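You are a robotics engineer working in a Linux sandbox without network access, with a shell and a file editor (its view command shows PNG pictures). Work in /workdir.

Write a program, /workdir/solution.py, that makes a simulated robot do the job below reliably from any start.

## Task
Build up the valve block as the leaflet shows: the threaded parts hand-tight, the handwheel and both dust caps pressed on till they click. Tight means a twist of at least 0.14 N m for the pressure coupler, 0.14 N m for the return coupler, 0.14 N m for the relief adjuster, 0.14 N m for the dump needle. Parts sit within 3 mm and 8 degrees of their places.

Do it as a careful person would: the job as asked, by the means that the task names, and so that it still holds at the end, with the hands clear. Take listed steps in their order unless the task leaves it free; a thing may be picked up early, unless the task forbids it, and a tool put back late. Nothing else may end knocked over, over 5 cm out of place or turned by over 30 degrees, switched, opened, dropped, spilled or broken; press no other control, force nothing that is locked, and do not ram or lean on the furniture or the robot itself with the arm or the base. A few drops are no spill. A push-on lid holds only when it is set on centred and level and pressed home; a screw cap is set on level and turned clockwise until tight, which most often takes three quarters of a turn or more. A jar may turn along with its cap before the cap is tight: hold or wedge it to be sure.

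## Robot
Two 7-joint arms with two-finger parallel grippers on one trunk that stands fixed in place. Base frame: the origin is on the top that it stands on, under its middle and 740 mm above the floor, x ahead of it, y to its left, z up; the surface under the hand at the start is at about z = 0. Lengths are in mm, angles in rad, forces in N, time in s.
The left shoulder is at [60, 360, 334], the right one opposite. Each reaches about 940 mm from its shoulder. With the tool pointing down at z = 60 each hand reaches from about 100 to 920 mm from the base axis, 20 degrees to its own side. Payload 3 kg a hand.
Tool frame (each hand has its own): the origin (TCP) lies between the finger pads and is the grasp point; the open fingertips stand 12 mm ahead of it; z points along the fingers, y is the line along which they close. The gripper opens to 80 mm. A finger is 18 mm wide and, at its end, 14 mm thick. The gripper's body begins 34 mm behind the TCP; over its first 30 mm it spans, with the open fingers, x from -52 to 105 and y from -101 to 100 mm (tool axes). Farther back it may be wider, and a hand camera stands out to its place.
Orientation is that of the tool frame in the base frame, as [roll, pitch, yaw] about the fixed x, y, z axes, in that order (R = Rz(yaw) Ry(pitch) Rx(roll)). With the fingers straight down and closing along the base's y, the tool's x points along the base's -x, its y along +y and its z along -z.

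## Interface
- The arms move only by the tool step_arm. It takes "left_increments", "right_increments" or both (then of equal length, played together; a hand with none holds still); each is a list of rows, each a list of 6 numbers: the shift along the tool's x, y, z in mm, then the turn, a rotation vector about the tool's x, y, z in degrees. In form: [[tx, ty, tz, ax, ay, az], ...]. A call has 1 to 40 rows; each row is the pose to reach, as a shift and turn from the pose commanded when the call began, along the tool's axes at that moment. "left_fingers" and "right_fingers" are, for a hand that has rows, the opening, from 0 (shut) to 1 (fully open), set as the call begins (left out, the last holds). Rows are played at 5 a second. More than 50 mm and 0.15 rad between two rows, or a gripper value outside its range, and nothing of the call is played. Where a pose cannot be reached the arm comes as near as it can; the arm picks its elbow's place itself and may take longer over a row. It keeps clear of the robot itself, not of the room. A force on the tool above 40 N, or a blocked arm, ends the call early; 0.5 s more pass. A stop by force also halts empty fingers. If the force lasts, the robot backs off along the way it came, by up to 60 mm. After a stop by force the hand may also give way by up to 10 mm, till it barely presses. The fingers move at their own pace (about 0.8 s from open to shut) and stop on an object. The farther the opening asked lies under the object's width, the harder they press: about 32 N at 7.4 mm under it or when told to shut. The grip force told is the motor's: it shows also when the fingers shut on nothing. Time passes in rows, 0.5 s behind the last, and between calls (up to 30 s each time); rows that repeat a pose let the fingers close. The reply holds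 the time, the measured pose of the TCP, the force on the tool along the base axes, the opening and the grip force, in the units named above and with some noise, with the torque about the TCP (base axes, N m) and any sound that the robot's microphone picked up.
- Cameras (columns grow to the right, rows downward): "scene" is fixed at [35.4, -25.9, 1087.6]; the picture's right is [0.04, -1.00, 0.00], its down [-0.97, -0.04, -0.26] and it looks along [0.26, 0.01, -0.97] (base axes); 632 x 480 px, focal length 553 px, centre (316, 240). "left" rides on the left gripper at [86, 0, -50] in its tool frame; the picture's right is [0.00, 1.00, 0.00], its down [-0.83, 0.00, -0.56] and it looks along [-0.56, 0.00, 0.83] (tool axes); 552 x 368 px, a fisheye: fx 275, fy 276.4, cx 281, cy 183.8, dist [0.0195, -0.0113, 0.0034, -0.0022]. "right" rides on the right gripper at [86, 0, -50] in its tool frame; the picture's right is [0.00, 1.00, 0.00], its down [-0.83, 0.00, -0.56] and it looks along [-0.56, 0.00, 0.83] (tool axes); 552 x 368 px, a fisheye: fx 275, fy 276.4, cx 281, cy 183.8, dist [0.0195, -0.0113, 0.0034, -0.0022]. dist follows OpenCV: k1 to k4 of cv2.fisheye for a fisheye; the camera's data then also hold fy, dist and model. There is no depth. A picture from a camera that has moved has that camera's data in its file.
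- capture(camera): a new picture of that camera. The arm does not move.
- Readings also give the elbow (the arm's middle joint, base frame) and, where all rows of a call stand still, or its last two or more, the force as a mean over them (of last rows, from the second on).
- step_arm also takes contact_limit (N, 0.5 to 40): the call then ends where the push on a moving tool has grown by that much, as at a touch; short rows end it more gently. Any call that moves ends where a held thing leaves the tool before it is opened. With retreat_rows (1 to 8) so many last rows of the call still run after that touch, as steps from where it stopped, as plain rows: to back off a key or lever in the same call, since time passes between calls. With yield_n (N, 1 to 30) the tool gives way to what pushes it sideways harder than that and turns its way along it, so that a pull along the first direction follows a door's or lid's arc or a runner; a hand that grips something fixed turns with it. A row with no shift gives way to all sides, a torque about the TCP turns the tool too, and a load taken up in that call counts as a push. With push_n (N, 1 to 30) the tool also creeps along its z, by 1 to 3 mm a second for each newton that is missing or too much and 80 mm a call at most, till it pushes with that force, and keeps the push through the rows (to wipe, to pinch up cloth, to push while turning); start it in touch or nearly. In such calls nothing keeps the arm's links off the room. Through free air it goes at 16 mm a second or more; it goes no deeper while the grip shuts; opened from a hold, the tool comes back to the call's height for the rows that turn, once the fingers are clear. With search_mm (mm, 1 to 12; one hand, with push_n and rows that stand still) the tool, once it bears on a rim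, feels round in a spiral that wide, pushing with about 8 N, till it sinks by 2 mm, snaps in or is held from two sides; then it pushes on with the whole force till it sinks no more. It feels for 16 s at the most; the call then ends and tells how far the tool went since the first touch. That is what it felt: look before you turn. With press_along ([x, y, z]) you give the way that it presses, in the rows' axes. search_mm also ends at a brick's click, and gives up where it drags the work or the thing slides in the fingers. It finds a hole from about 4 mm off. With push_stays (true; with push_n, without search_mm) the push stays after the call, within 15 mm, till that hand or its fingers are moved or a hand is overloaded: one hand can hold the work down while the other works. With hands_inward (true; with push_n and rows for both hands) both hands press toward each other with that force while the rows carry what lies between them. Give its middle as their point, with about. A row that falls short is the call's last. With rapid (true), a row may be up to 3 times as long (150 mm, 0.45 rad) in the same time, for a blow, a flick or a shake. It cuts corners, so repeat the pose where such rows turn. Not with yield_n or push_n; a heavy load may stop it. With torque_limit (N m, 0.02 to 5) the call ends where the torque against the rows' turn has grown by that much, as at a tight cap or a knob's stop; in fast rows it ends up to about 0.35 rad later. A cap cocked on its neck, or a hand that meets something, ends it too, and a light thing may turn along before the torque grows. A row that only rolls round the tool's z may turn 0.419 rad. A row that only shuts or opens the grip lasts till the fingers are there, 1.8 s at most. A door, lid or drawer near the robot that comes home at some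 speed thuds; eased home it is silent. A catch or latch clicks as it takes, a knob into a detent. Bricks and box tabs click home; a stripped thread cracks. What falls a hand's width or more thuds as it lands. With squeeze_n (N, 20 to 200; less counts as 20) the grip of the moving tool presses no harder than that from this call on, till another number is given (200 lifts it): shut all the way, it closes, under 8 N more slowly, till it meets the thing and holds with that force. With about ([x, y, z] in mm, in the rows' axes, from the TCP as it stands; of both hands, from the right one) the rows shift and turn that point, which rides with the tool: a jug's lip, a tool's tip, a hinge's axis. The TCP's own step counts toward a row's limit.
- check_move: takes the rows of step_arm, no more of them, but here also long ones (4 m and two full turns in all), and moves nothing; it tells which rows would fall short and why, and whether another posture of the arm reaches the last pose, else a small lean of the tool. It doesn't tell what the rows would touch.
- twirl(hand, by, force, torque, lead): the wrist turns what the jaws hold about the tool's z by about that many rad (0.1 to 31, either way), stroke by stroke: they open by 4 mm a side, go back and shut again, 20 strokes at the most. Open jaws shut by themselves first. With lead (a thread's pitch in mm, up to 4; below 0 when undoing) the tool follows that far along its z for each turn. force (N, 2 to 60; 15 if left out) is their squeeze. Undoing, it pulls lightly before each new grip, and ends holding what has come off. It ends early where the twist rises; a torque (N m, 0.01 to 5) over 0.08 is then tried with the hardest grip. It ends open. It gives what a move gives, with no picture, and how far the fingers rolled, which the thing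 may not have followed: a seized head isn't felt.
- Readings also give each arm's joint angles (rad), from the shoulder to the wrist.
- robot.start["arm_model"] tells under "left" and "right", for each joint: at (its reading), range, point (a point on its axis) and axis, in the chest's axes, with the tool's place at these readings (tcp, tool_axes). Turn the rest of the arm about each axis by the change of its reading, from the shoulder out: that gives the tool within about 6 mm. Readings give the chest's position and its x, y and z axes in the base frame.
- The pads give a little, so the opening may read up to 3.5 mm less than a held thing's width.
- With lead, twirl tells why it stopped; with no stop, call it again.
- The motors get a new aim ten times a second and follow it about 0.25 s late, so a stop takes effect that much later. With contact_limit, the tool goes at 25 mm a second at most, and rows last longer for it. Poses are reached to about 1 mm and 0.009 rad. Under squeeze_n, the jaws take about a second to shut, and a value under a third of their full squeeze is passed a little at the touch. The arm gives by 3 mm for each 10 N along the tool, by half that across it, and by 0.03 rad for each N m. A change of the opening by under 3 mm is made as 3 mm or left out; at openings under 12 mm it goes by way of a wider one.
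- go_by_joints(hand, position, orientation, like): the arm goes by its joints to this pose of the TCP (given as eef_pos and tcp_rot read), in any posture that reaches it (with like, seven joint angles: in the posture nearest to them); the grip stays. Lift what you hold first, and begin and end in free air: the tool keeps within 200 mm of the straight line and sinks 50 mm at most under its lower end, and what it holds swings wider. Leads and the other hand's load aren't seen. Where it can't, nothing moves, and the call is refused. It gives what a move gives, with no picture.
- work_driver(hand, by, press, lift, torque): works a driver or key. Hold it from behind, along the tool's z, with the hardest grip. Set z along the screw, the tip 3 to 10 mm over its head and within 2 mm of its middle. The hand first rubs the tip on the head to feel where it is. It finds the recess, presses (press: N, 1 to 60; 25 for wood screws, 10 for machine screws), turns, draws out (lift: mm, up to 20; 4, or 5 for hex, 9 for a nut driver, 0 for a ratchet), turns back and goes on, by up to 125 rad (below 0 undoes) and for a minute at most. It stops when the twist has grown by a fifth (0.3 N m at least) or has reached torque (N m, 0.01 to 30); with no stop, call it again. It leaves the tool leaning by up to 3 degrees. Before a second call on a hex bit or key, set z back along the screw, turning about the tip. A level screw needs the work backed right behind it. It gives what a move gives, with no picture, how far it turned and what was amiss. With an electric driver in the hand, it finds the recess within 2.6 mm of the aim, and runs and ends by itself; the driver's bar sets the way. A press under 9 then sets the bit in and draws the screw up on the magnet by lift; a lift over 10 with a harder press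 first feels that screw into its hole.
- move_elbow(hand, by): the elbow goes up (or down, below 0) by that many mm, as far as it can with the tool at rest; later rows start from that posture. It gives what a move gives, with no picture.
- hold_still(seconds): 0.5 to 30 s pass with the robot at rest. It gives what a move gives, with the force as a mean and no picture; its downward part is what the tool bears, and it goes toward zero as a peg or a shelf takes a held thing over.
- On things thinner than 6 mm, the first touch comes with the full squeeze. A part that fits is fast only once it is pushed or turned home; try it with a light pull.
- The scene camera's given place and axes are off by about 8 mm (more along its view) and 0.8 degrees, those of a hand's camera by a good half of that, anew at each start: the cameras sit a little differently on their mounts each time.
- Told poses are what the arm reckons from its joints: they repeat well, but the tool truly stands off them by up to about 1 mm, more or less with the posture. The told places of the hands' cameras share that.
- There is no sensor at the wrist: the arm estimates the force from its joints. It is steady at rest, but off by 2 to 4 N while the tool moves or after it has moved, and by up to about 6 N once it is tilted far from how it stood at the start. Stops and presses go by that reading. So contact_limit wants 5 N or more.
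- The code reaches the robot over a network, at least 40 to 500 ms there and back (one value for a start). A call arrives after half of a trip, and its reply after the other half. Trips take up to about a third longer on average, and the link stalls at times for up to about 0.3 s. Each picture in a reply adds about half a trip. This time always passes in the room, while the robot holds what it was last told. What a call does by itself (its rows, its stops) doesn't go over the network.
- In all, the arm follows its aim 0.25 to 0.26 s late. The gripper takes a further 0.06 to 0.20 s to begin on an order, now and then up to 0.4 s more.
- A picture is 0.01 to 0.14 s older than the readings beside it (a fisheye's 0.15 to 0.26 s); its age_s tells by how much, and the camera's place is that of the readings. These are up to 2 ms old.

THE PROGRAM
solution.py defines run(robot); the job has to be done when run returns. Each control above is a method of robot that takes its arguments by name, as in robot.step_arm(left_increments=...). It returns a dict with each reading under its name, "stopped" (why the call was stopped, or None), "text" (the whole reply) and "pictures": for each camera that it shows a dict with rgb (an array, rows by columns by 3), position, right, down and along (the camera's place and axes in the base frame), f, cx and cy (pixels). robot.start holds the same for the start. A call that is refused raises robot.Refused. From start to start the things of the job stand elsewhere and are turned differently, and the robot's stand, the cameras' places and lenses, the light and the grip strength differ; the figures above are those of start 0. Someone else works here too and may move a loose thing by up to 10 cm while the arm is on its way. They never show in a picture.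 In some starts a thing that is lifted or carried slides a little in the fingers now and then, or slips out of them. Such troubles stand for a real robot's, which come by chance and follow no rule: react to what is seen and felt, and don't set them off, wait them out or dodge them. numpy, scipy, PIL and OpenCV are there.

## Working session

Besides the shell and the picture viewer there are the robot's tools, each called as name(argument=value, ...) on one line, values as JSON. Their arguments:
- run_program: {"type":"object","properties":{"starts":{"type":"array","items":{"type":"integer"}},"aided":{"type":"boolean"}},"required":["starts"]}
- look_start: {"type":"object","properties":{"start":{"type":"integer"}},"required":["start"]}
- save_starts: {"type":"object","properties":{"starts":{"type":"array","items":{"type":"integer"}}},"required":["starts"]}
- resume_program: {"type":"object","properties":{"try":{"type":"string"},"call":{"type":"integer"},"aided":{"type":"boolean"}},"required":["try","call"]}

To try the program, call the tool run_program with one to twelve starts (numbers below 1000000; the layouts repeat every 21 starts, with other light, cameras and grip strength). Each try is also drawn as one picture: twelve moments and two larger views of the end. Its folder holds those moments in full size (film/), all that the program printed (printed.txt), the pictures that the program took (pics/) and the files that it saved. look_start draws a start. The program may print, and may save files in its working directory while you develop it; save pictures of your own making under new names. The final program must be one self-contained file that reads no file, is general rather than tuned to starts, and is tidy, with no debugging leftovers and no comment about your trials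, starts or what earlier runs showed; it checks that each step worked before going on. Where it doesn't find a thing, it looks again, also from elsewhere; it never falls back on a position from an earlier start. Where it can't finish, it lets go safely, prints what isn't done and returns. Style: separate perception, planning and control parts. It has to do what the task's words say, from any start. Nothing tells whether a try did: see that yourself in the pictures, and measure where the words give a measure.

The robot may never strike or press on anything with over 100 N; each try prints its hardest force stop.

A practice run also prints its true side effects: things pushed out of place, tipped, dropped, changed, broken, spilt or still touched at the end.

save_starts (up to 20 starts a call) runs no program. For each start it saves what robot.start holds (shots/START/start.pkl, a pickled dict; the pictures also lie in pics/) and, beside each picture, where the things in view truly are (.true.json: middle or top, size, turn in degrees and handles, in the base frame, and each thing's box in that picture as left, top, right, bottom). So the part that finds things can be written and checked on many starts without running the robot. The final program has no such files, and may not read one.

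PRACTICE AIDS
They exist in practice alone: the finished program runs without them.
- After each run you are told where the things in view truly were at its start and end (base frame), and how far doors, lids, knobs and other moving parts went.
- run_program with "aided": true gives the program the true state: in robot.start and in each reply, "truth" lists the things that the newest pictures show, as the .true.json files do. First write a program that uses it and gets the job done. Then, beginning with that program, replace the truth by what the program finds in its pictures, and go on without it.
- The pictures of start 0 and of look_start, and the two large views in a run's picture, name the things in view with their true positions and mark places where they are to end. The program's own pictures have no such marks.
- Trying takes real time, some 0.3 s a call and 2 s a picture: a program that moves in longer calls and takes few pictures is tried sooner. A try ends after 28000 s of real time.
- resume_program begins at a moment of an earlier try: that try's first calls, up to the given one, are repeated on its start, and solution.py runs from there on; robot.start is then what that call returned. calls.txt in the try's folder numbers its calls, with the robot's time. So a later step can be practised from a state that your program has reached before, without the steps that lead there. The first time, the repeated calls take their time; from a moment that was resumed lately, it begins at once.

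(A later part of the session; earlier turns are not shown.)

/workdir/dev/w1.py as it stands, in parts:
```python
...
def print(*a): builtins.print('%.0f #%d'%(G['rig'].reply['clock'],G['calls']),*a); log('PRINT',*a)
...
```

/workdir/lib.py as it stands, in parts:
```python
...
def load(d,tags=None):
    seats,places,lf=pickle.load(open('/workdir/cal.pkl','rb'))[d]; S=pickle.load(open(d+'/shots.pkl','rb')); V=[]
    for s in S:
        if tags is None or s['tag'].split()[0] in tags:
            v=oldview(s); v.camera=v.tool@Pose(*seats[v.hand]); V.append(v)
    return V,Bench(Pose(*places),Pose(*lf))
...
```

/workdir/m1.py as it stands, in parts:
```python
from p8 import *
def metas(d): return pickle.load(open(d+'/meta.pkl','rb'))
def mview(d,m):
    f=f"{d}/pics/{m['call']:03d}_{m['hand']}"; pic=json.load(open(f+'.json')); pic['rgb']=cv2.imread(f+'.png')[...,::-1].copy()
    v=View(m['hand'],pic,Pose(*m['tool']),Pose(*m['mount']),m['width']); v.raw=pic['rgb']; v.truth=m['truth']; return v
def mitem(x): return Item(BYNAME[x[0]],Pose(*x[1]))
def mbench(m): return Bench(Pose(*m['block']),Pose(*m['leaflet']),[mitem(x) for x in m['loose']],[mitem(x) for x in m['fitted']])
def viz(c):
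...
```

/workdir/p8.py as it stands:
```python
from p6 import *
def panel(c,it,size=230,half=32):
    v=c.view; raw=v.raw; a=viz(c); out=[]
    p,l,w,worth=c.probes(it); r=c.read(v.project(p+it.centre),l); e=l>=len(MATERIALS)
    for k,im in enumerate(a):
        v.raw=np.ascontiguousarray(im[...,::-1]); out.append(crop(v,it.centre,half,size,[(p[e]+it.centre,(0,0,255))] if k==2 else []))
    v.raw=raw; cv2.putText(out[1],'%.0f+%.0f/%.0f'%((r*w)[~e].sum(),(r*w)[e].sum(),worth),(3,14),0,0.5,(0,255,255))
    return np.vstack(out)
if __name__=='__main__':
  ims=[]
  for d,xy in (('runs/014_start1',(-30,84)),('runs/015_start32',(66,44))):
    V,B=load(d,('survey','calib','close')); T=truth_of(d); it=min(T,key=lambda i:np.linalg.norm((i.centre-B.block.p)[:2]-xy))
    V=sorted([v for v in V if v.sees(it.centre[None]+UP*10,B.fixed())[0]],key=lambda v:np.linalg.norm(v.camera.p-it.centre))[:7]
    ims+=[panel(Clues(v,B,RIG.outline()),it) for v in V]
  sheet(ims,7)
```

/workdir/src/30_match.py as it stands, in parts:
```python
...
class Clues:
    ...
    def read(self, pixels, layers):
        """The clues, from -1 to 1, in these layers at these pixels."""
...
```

View /workdir/v/a.png

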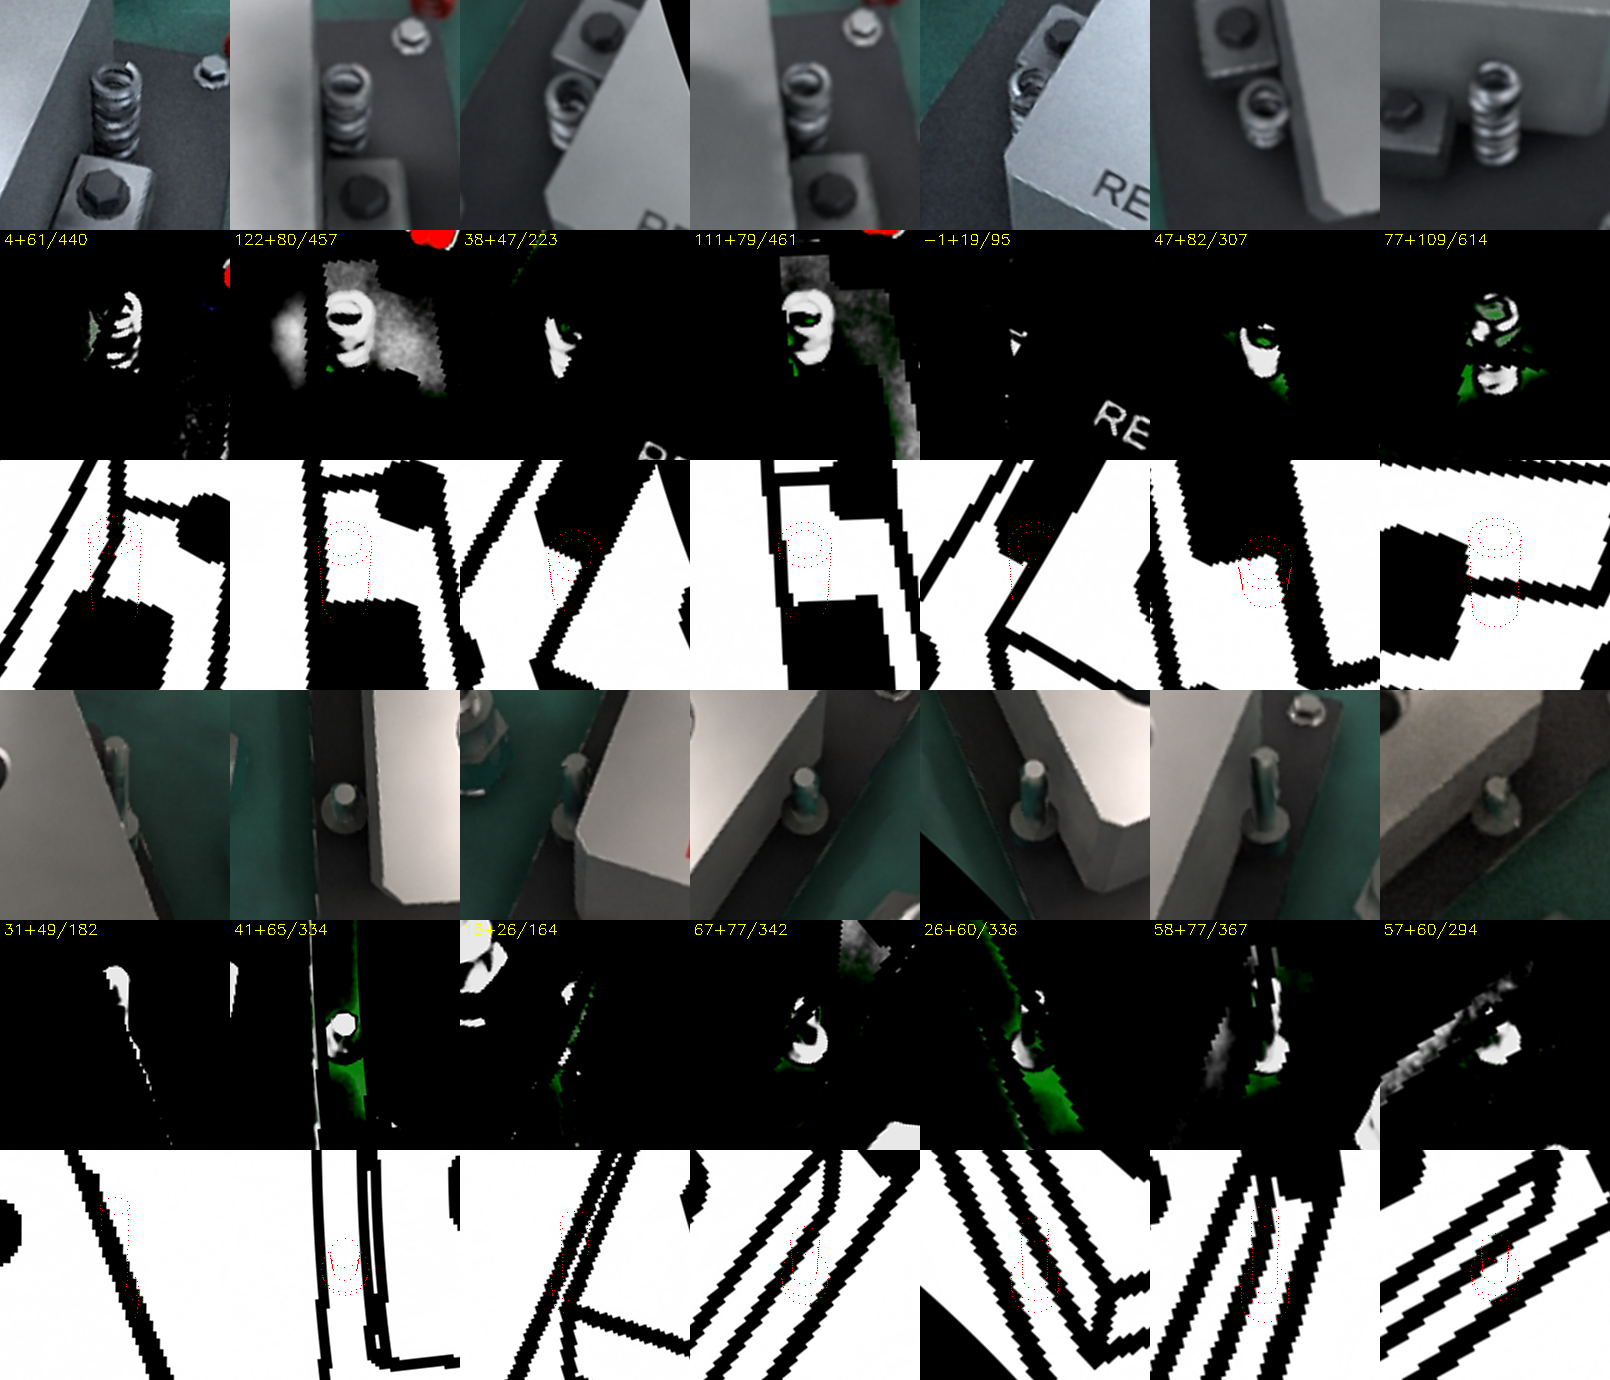

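```bash
cd /workdir; ls runs/017_start0/pics | grep json | sed -n '4,8p;100,104p' | tr '\n' ' '; ls runs/017_start0/pics | grep -c json; sed -n '148,152p' runs/017_start0/calls.txt; grep -c capture runs/017_start0/calls.txt; python - <<'EOF'
s=open('/workdir/m1.py').read()
s=s.replace("def metas(d): return pickle.load(open(d+'/meta.pkl','rb'))","""def metas(d):
    M=pickle.load(open(d+'/meta.pkl','rb')); F=sorted([f for f in glob.glob(d+'/pics/*.json') if not os.path.basename(f).startswith('000')],key=lambda f:int(os.path.basename(f).split('_')[0]))
    F=[f for f in F if 'scene' not in f and 'true' not in f]
    if len(F)!=len(M): print('pics',len(F),len(M))
    for m,f in zip(M,F): m['file']=f[:-5]
    return M[:len(F)]""").replace('''f=f"{d}/pics/{m['call']:03d}_{m['hand']}";''',"f=m['file'];")
open('/workdir/m1.py','w').write(s)
EOF
OMP_NUM_THREADS=1 python m1.py
```

```text
006_left.json 010_left.json 016_right.json 021_right.json 028_left.json 483_left.json 487_left.json 493_right.json 498_left.json 502_left.json 130
148 268.6 s step_arm
149 269.7 s hold_still
150 269.8 s capture
151 271.0 s step_arm
152 275.4 s step_arm
127
```

View /workdir/v/a.png

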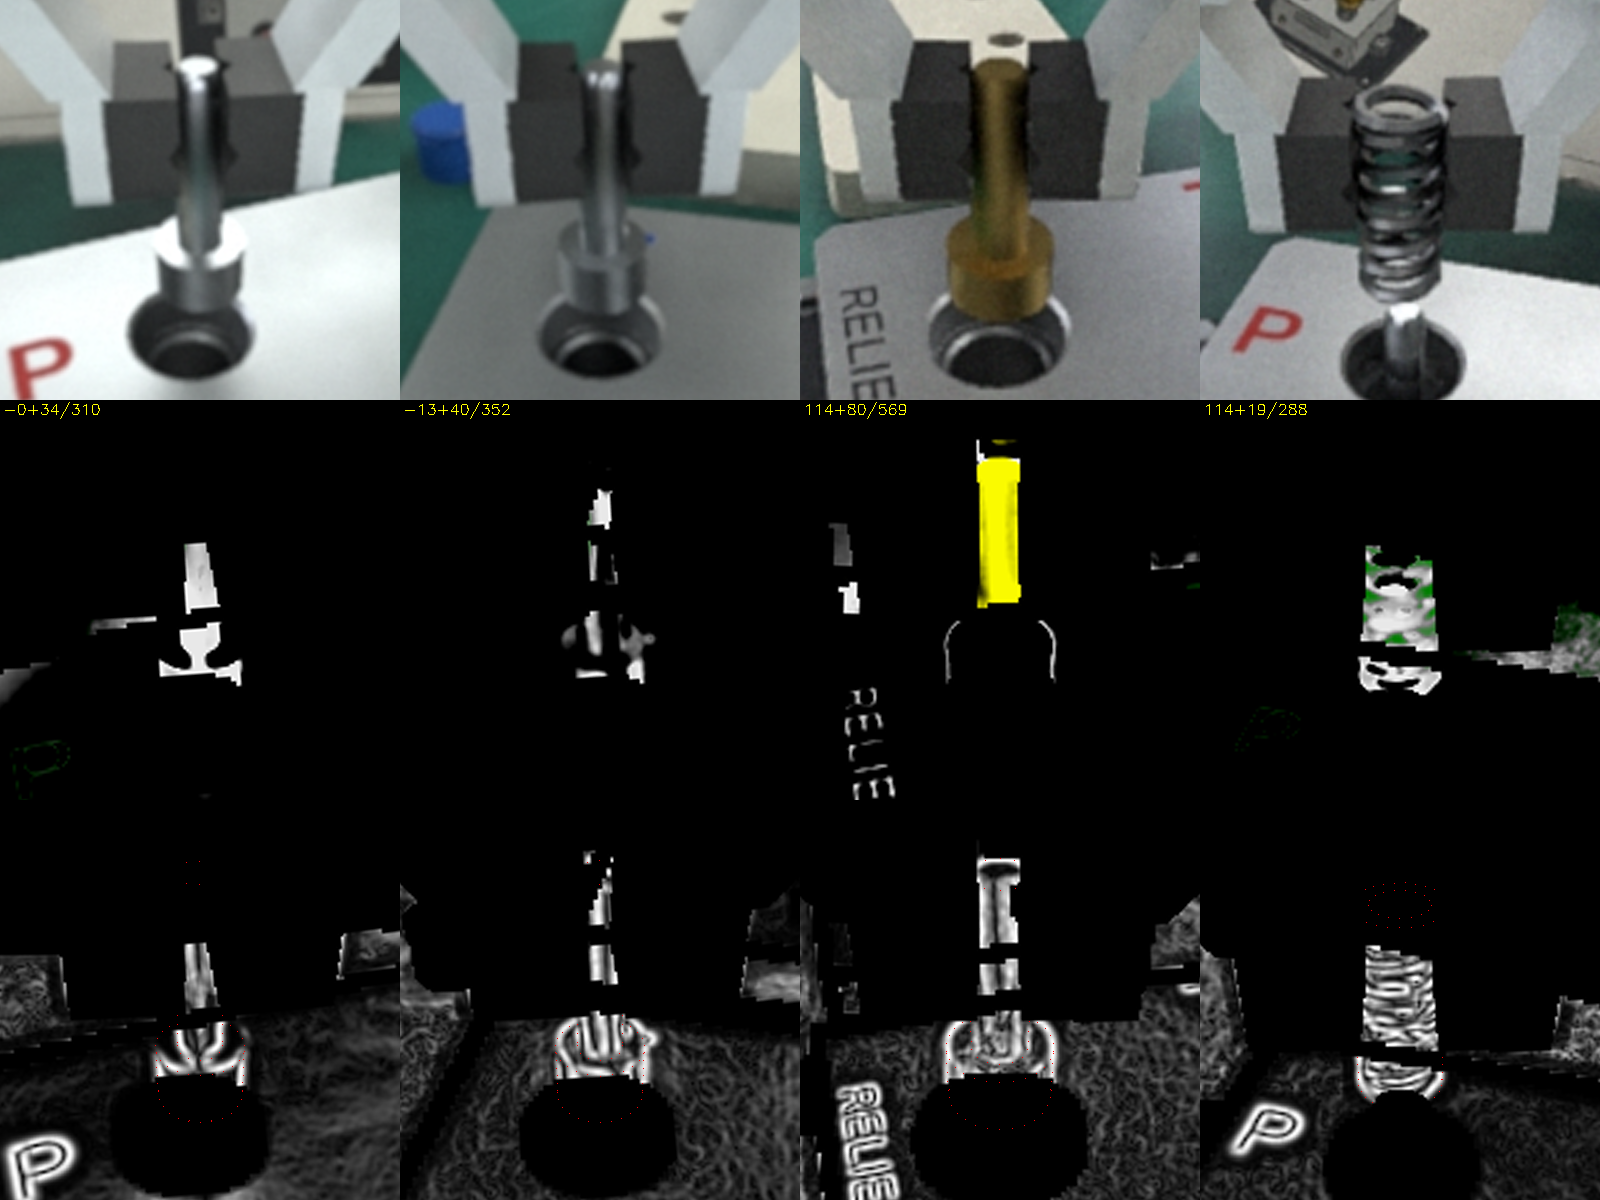

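```bash
cd /workdir; for d in runs/013*; do echo $d; cut -c1-170 $d/printed.txt | head -24; done | head -110
```

```text
runs/013_start0
posture differs [ 0.41  0.04  0.97  2.71 -0.75  1.06 -3.5 ] [ 0.57  0.04  0.82  2.71 -0.75  1.06 -3.51] None
98.2 check poppet [('shut', 6.1, ([-0.0, 0.0, 15.0], 0)), ('1', 6.1, ([-1.0, -0.0, 15.0], 0)), ('stopped in row 9 (left hand): the held thing left the tool; the commanded
120.2 check spring [('shut', 13.0, ([-0.0, -0.0, 10.0], 0)), ('1', 13.0, ([-0.0, -0.0, 10.0], 0)), ('4', 13.0, ([-0.0, -0.0, 10.0], 0))]
144.4 check poppet [('shut', 6.5, ([-0.0, 0.0, 15.0], 0)), ('1', 6.5, ([-0.0, -1.0, 14.0], 0)), ('4', 6.5, ([-1.0, 0.0, 15.0], 0))]
refused [-0.28  0.11  0.69  2.67 -0.19  0.39 -3.09] [-0.71  0.66  1.51  2.87 -1.3   0.68 -3.48]
refused [-0.46  0.24  1.09  2.72 -0.5   0.57 -3.36] [-0.71  0.67  1.51  2.87 -1.3   0.69 -3.49]
refused [-1.01  0.25  1.66  2.74 -0.45  0.69 -3.4 ] [-0.71  0.67  1.51  2.87 -1.3   0.69 -3.49]
refused [-1.25  0.41  1.91  2.72 -0.55  0.88 -3.31] [-0.71  0.67  1.51  2.87 -1.3   0.69 -3.49]
refused [-1.36  0.54  2.05  2.69 -0.56  1.03 -3.28] [-0.71  0.67  1.51  2.87 -1.3   0.69 -3.49]
refused [-1.41  0.63  2.15  2.65 -0.55  1.18 -3.27] [-0.71  0.67  1.51  2.87 -1.3   0.69 -3.49]
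294.5 check spring [('shut', 12.9, ([0.0, 0.0, 10.0], 0)), ('1', 12.9, ([1.0, 0.0, 10.0], 0)), ('4', 12.9, ([0.0, 1.0, 10.0], 0))]
349.4 return coupler [('shut', 23.6, ([0.0, -0.0, 11.0], 0)), ('1', 23.6, ([0.0, -0.0, 11.0], 0)), ('4', 23.6, ([0.0, 0.0, 12.0], 0))]
376.5 dump needle [('shut', 23.6, ([-0.0, -0.0, 8.0], 1)), ('1', 23.6, ([0.0, -0.0, 11.0], 0)), ('4', 23.6, ([-0.0, -1.0, 10.0], 0))]
401.9 return dust cap [('shut', 24.1, ([1.0, -0.0, 5.0], 0)), ('1', 24.1, ([-0.0, -1.0, 5.0], 0)), ('4', 24.1, ([0.0, -1.0, 6.0], 0))]
runs/013_start10
105.4 check poppet [('shut', 6.3, ([0.0, 0.0, 15.0], 0)), ('1', 6.3, ([1.0, 0.0, 15.0], 0)), ('4', 6.3, ([0.0, 0.0, 15.0], 0))]
132.5 check spring [('shut', 12.9, ([-0.0, 0.0, 9.0], 0)), ('1', 12.9, ([-0.0, -0.0, 10.0], 0)), ('4', 12.9, ([-0.0, -1.0, 10.0], 0))]
158.1 check spring [('shut', 12.9, ([-0.0, -0.0, 10.0], 0)), ('1', 12.9, ([-0.0, 0.0, 10.0], 0)), ('4', 12.9, ([0.0, 0.0, 10.0], 0))]
posture differs [-0.27  0.06 -0.    2.73  0.05  0.91  0.03] [-0.38  0.06  0.1   2.73  0.04  0.91  0.04] None
posture differs [ 0.16  0.05  0.19  2.18  0.24  1.37 -1.5 ] [ 0.04  0.05  0.32  2.19  0.24  1.36 -1.5 ] None
posture differs [ 0.19 -0.04  0.23  2.95  0.04  0.23 -2.76] [ 0.09 -0.04  0.34  2.95  0.06  0.23 -2.77] None
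326.5 relief spring [('shut', 16.1, ([-0.0, 1.0, 10.0], 0)), ('1', 16.1, ([-0.0, -0.0, 10.0], 0)), ('4', 15.7, ([1.0, -0.0, 10.0], 0))]
352.1 pressure coupler [('shut', 29.0, ([-0.0, 0.0, 13.0], 0)), ('1', 29.0, ([0.0, 1.0, 13.0], 0)), ('4', 29.0, ([-0.0, -1.0, 13.0], 0))]
381.6 relief adjuster [('shut', 31.5, ([-0.0, 0.0, 12.0], 0)), ('1', 31.5, ([-0.0, -0.0, 12.0], 0)), ('4', 31.5, ([-0.0, -0.0, 12.0], 0))]
409.1 return dust cap [('shut', 24.1, ([-0.0, 0.0, 5.0], 0)), ('1', 24.1, ([-0.0, -0.0, 6.0], 0)), ('4', 24.1, ([-0.0, 0.0, 5.0], 0))]
runs/013_start3
posture differs [ 1.23  0.06  0.03  2.64  0.61  0.85 -2.65] [ 1.12  0.07  0.14  2.64  0.59  0.85 -2.64] None
refused [ 1.1   0.11 -0.53  2.43 -0.74  0.94 -3.09] [ 1.94 -0.34 -1.62  2.95 -1.11  0.39 -3.05]
refused [ 1.1   0.01 -0.51  2.42 -0.75  1.04 -3.13] [ 1.94 -0.34 -1.62  2.95 -1.11  0.39 -3.05]
refused [ 1.1  -0.07 -0.49  2.39 -0.74  1.15 -3.18] [ 1.94 -0.34 -1.62  2.95 -1.11  0.39 -3.05]
refused [ 1.1  -0.15 -0.47  2.35 -0.73  1.24 -3.22] [ 1.94 -0.34 -1.62  2.95 -1.11  0.39 -3.05]
refused [ 1.16 -0.21 -0.51  2.3  -0.74  1.35 -3.26] [ 1.94 -0.34 -1.62  2.95 -1.11  0.39 -3.05]
refused [ 1.15 -0.25 -0.48  2.24 -0.73  1.44 -3.3 ] [ 1.94 -0.34 -1.62  2.95 -1.11  0.39 -3.05]
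refused [ 1.5  -0.72 -1.23  2.63 -1.2   1.15 -0.89] [ 1.73 -1.06 -1.66  2.86 -1.5   1.05  0.36]
refused [ 1.44 -0.78 -1.11  2.61 -1.13  1.25 -0.95] [ 1.73 -1.06 -1.66  2.86 -1.5   1.05  0.36]
refused [ 1.42 -0.83 -1.02  2.56 -1.07  1.35 -0.99] [ 1.73 -1.06 -1.66  2.86 -1.5   1.05  0.36]
refused [ 1.39 -0.85 -0.93  2.51 -1.    1.43 -1.04] [ 1.73 -1.06 -1.66  2.86 -1.5   1.05  0.36]
refused [ 1.39 -0.86 -0.85  2.44 -0.95  1.51 -1.07] [ 1.73 -1.06 -1.66  2.86 -1.5   1.05  0.36]
refused [ 1.4  -0.87 -0.8   2.36 -0.91  1.59 -1.11] [ 1.73 -1.06 -1.66  2.86 -1.5   1.05  0.36]
129.1 relief spring [('shut', 15.6, ([-0.0, -0.0, 9.0], 0)), ('1', 15.6, ([-0.0, 0.0, 10.0], 0)), ('4', 15.6, ([0.0, 1.0, 10.0], 0))]
155.3 dump handwheel [('shut', 38.9, ([0.0, 0.0, 6.0], 0)), ('1', 38.9, ([0.0, -1.0, 7.0], 0)), ('4', 38.9, ([0.0, 0.0, 6.0], 0))]
moved {'name': 'pressure dust cap', 'p': array([ 245., -594.,    0.]), 'r': 15.0, 'h': 18.0, 'tilt': 0} [{'name': 'pressure dust cap', 'centre': [165.0, -633.0, 9.0], 'si
276.9 return dust cap [('shut', 24.0, ([-0.0, -0.0, 5.0], 0)), ('1', 24.0, ([-0.0, -0.0, 5.0], 0)), ('4', 24.0, ([-0.0, -0.0, 5.0], 0))]
runs/013_start4
posture differs [-0.04 -0.04  0.17  2.95  0.03  0.23 -2.78] [ 0.07 -0.04  0.05  2.95  0.02  0.23 -2.77] None
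128.0 check poppet [('shut', 6.1, ([-0.0, -0.0, 15.0], 0)), ('1', 6.1, ([-0.0, 0.0, 15.0], 0)), ('4', 6.1, ([0.0, 0.0, 16.0], 0))]
159.4 check spring [('shut', 12.9, ([1.0, -0.0, 10.0], 0)), ('1', 12.9, ([1.0, -0.0, 10.0], 0)), ('4', 12.9, ([1.0, -0.0, 10.0], 0))]
193.4 pressure coupler [('shut', 28.9, ([0.0, 0.0, 13.0], 0)), ('1', 28.9, ([1.0, 0.0, 13.0], 0)), ('4', 28.9, ([1.0, 1.0, 14.0], 0))]
369.7 return coupler [('shut', 23.5, ([0.0, -0.0, 11.0], 0)), ('1', 23.5, ([0.0, 1.0, 11.0], 0)), ('4', 23.5, ([-0.0, -0.0, 11.0], 0))]
402.5 dump needle [('shut', 23.6, ([0.0, -0.0, 8.0], 1)), ('1', 23.6, ([1.0, 0.0, 8.0], 1)), ('4', 23.6, ([0.0, 0.0, 8.0], 1))]
runs/013_start7
refused [-0.19  0.91  1.48  2.69 -1.21  1.81 -2.91] [-0.38  1.2   1.44  2.88 -0.9   1.54 -2.12]
refused [-0.34  0.94  1.61  2.75 -1.08  1.83 -2.8 ] [-0.38  1.2   1.44  2.88 -0.9   1.54 -2.12]
refused [-0.47  0.95  1.75  2.79 -0.93  1.92 -2.77] [-0.38  1.2   1.44  2.88 -0.9   1.54 -2.12]
refused [-0.53  0.99  1.9   2.78 -0.85  2.02 -2.8 ] [-0.45  1.16  1.57  2.89 -0.91  1.67 -2.28]
refused [-0.42  1.13  1.48  2.86 -0.83  1.73 -2.47] [-0.38  1.2   1.44  2.88 -0.9   1.54 -2.12]
refused [-0.5   1.17  1.65  2.87 -0.72  1.82 -2.47] [-0.38  1.2   1.44  2.88 -0.9   1.54 -2.12]
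100.5 check poppet [('shut', 6.2, ([-0.0, -0.0, 15.0], 0)), ('1', 6.2, ([-0.0, -0.0, 15.0], 0)), ('4', 6.2, ([-0.0, -0.0, 15.0], 0))]
127.2 check spring [('shut', 13.0, ([0.0, 0.0, 10.0], 0)), ('1', 13.0, ([0.0, 0.0, 10.0], 0)), ('4', 13.0, ([0.0, 0.0, 10.0], 0))]
154.1 check poppet [('shut', 6.2, ([0.0, 0.0, 15.0], 0)), ('1', 6.2, ([-0.0, 0.0, 15.0], 0)), ('4', 6.2, ([-1.0, 0.0, 15.0], 0))]
refused [-0.43  0.66  1.17  2.34 -0.96  0.76  0.92] [-0.53  0.67  1.47  2.83 -1.28  0.7  -0.24]
refused [-0.55  0.62  1.32  2.35 -0.87  0.83  0.87] [-0.53  0.67  1.47  2.83 -1.28  0.7  -0.24]
refused [-0.67  0.58  1.46  2.35 -0.78  0.89  0.81] [-0.52  0.75  1.48  2.82 -1.23  0.7  -0.23]
refused [-0.5   0.68  1.5   2.8  -1.32  0.68 -0.21] [-0.53  0.67  1.47  2.83 -1.28  0.7  -0.24]
refused [-0.68  0.75  1.73  2.82 -1.18  0.79 -0.29] [-0.53  0.67  1.47  2.83 -1.28  0.7  -0.24]
refused [-0.78  0.84  1.9   2.82 -1.07  0.93 -0.35] [-0.53  0.67  1.47  2.83 -1.28  0.7  -0.24]
refused [-0.83  0.92  2.03  2.79 -0.98  1.05 -0.39] [-0.72  0.53  1.5   2.94 -1.3   0.55 -0.85]
refused [-0.85  0.99  2.14  2.75 -0.89  1.17 -0.41] [-0.72  0.53  1.5   2.94 -1.3   0.55 -0.85]
refused [-0.85  1.03  2.23  2.7  -0.82  1.27 -0.43] [-0.72  0.53  1.5   2.94 -1.3   0.55 -0.85]
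refused [-0.84  1.05  2.31  2.62 -0.75  1.37 -0.45] [-0.72  0.53  1.5   2.94 -1.3   0.55 -0.85]
refused [-0.83  1.04  2.38  2.54 -0.68  1.45 -0.46] [-0.72  0.53  1.5   2.94 -1.3   0.55 -0.85]
refused [-0.81  1.03  2.43  2.45 -0.64  1.54 -0.47] [-0.72  0.53  1.5   2.94 -1.3   0.55 -0.85]
282.0 check spring [('shut', 12.8, ([-0.0, -0.0, 9.0], 0)), ('1', 12.8, ([-0.0, 0.0, 10.0], 0)), ('4', 12.8, ([-0.0, -0.0, 9.0], 0))]
306.5 pressure dust cap [('shut', 29.2, ([0.0, -0.0, 6.0], 0)), ('1', 29.0, ([-0.0, -0.0, 7.0], 0)), ('4', 29.0, ([-1.0, 0.0, 6.0], 0))]
runs/013_start8
refused [-0.17  0.33  0.83  2.77  0.   -0.35 -0.48] [-0.48  0.61  1.16  2.88 -1.49  0.08 -0.79]
refused [-0.71  0.81  1.32  2.72 -1.09 -0.13 -0.79] [-0.65  1.01  1.11  2.9  -1.3   0.18 -0.68]
refused [-0.85  0.92  1.5   2.73 -1.06  0.04 -0.78] [-0.65  1.01  1.11  2.9  -1.3   0.18 -0.68]
refused [-0.73  0.98  1.29  2.81 -1.19  0.18 -0.72] [-0.65  1.01  1.11  2.9  -1.3   0.18 -0.68]
refused [-0.87  1.23  1.45  2.82 -1.26  0.47 -0.63] [-0.83  1.11  1.28  2.83 -1.24  0.32 -0.78]
refused [-0.93  1.35  1.59  2.82 -1.2   0.63 -0.61] [-0.7   1.03  1.13  2.89 -1.35  0.21 -0.69]
refused [-0.94  1.38  1.73  2.81 -1.09  0.71 -0.6 ] [-0.6   0.83  1.28  2.92 -1.35  0.25 -0.4 ]
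refused [-0.94  1.41  1.86  2.78 -0.99  0.79 -0.59] [-0.63  0.8   1.26  2.87 -1.33  0.26 -0.44]
refused [-0.92  1.43  1.98  2.74 -0.9   0.86 -0.57] [-0.62  0.82  1.28  2.85 -1.38  0.27 -0.41]
refused [-0.89  1.44  2.08  2.68 -0.82  0.93 -0.55] [-0.89  1.1   1.47  2.98 -0.98  0.64 -0.4 ]
refused [-0.85  1.43  2.17  2.61 -0.74  1.   -0.54] [-0.65  0.87  1.26  2.85 -1.3   0.25 -0.4 ]
refused [-0.81  1.4   2.25  2.52 -0.68  1.06 -0.52] [-0.57  0.8   1.24  2.85 -1.32  0.28 -0.39]
refused [-0.75  1.3   1.93  2.67 -0.79  1.44 -1.42] [-0.73  1.23  1.54  2.92 -0.96  1.75 -2.32]
refused [-0.74  1.3   2.03  2.62 -0.71  1.51 -1.41] [-0.73  1.23  1.54  2.92 -0.96  1.75 -2.32]
refused [-0.72  1.3   2.12  2.56 -0.63  1.58 -1.4 ] [-0.73  1.23  1.54  2.92 -0.96  1.75 -2.32]
refused [-0.7   1.28  2.19  2.48 -0.56  1.65 -1.38] [-0.73  1.23  1.54  2.92 -0.96  1.75 -2.32]
refused [-0.67  1.25  2.26  2.39 -0.5   1.71 -1.37] [-0.73  1.23  1.54  2.92 -0.96  1.75 -2.32]
refused [-0.64  1.22  2.31  2.29 -0.45  1.77 -1.36] [-0.73  1.23  1.54  2.92 -0.96  1.75 -2.32]
180.9 check poppet [('shut', 6.4, ([0.0, -1.0, 15.0], 0)), ('1', 6.4, ([-1.0, -1.0, 15.0], 0)), ('4', 6.4, ([0.0, -1.0, 15.0], 0))]
216.1 check poppet [('shut', 6.2, ([0.0, -1.0, 15.0], 0)), ('1', 6.2, ([0.0, 0.0, 15.0], 0)), ('4', 6.2, ([1.0, -1.0, 15.0], 0))]
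254.1 check spring [('shut', 12.8, ([-0.0, -0.0, 10.0], 0)), ('1', 12.8, ([0.0, -0.0, 11.0], 0)), ('4', 12.8, ([-0.0, 0.0, 10.0], 0))]
293.4 relief spring [('shut', 15.6, ([0.0, 0.0, 10.0], 0)), ('1', 15.6, ([0.0, -0.0, 10.0], 0)), ('4', 15.6, ([1.0, 0.0, 10.0], 0))]
335.7 dump needle [('shut', 26.4, ([-1.0, -1.0, 8.0], 0)), ('1', 26.4, ([-1.0, -0.0, 9.0], 0)), ('4', 26.4, ([-1.0, -1.0, 8.0], 0))]
posture differs [ 1.1   0.07 -0.21  2.63 -0.14  0.84 -2.16] [ 0.98  0.07 -0.08  2.62 -0.14  0.84 -2.15] None
```

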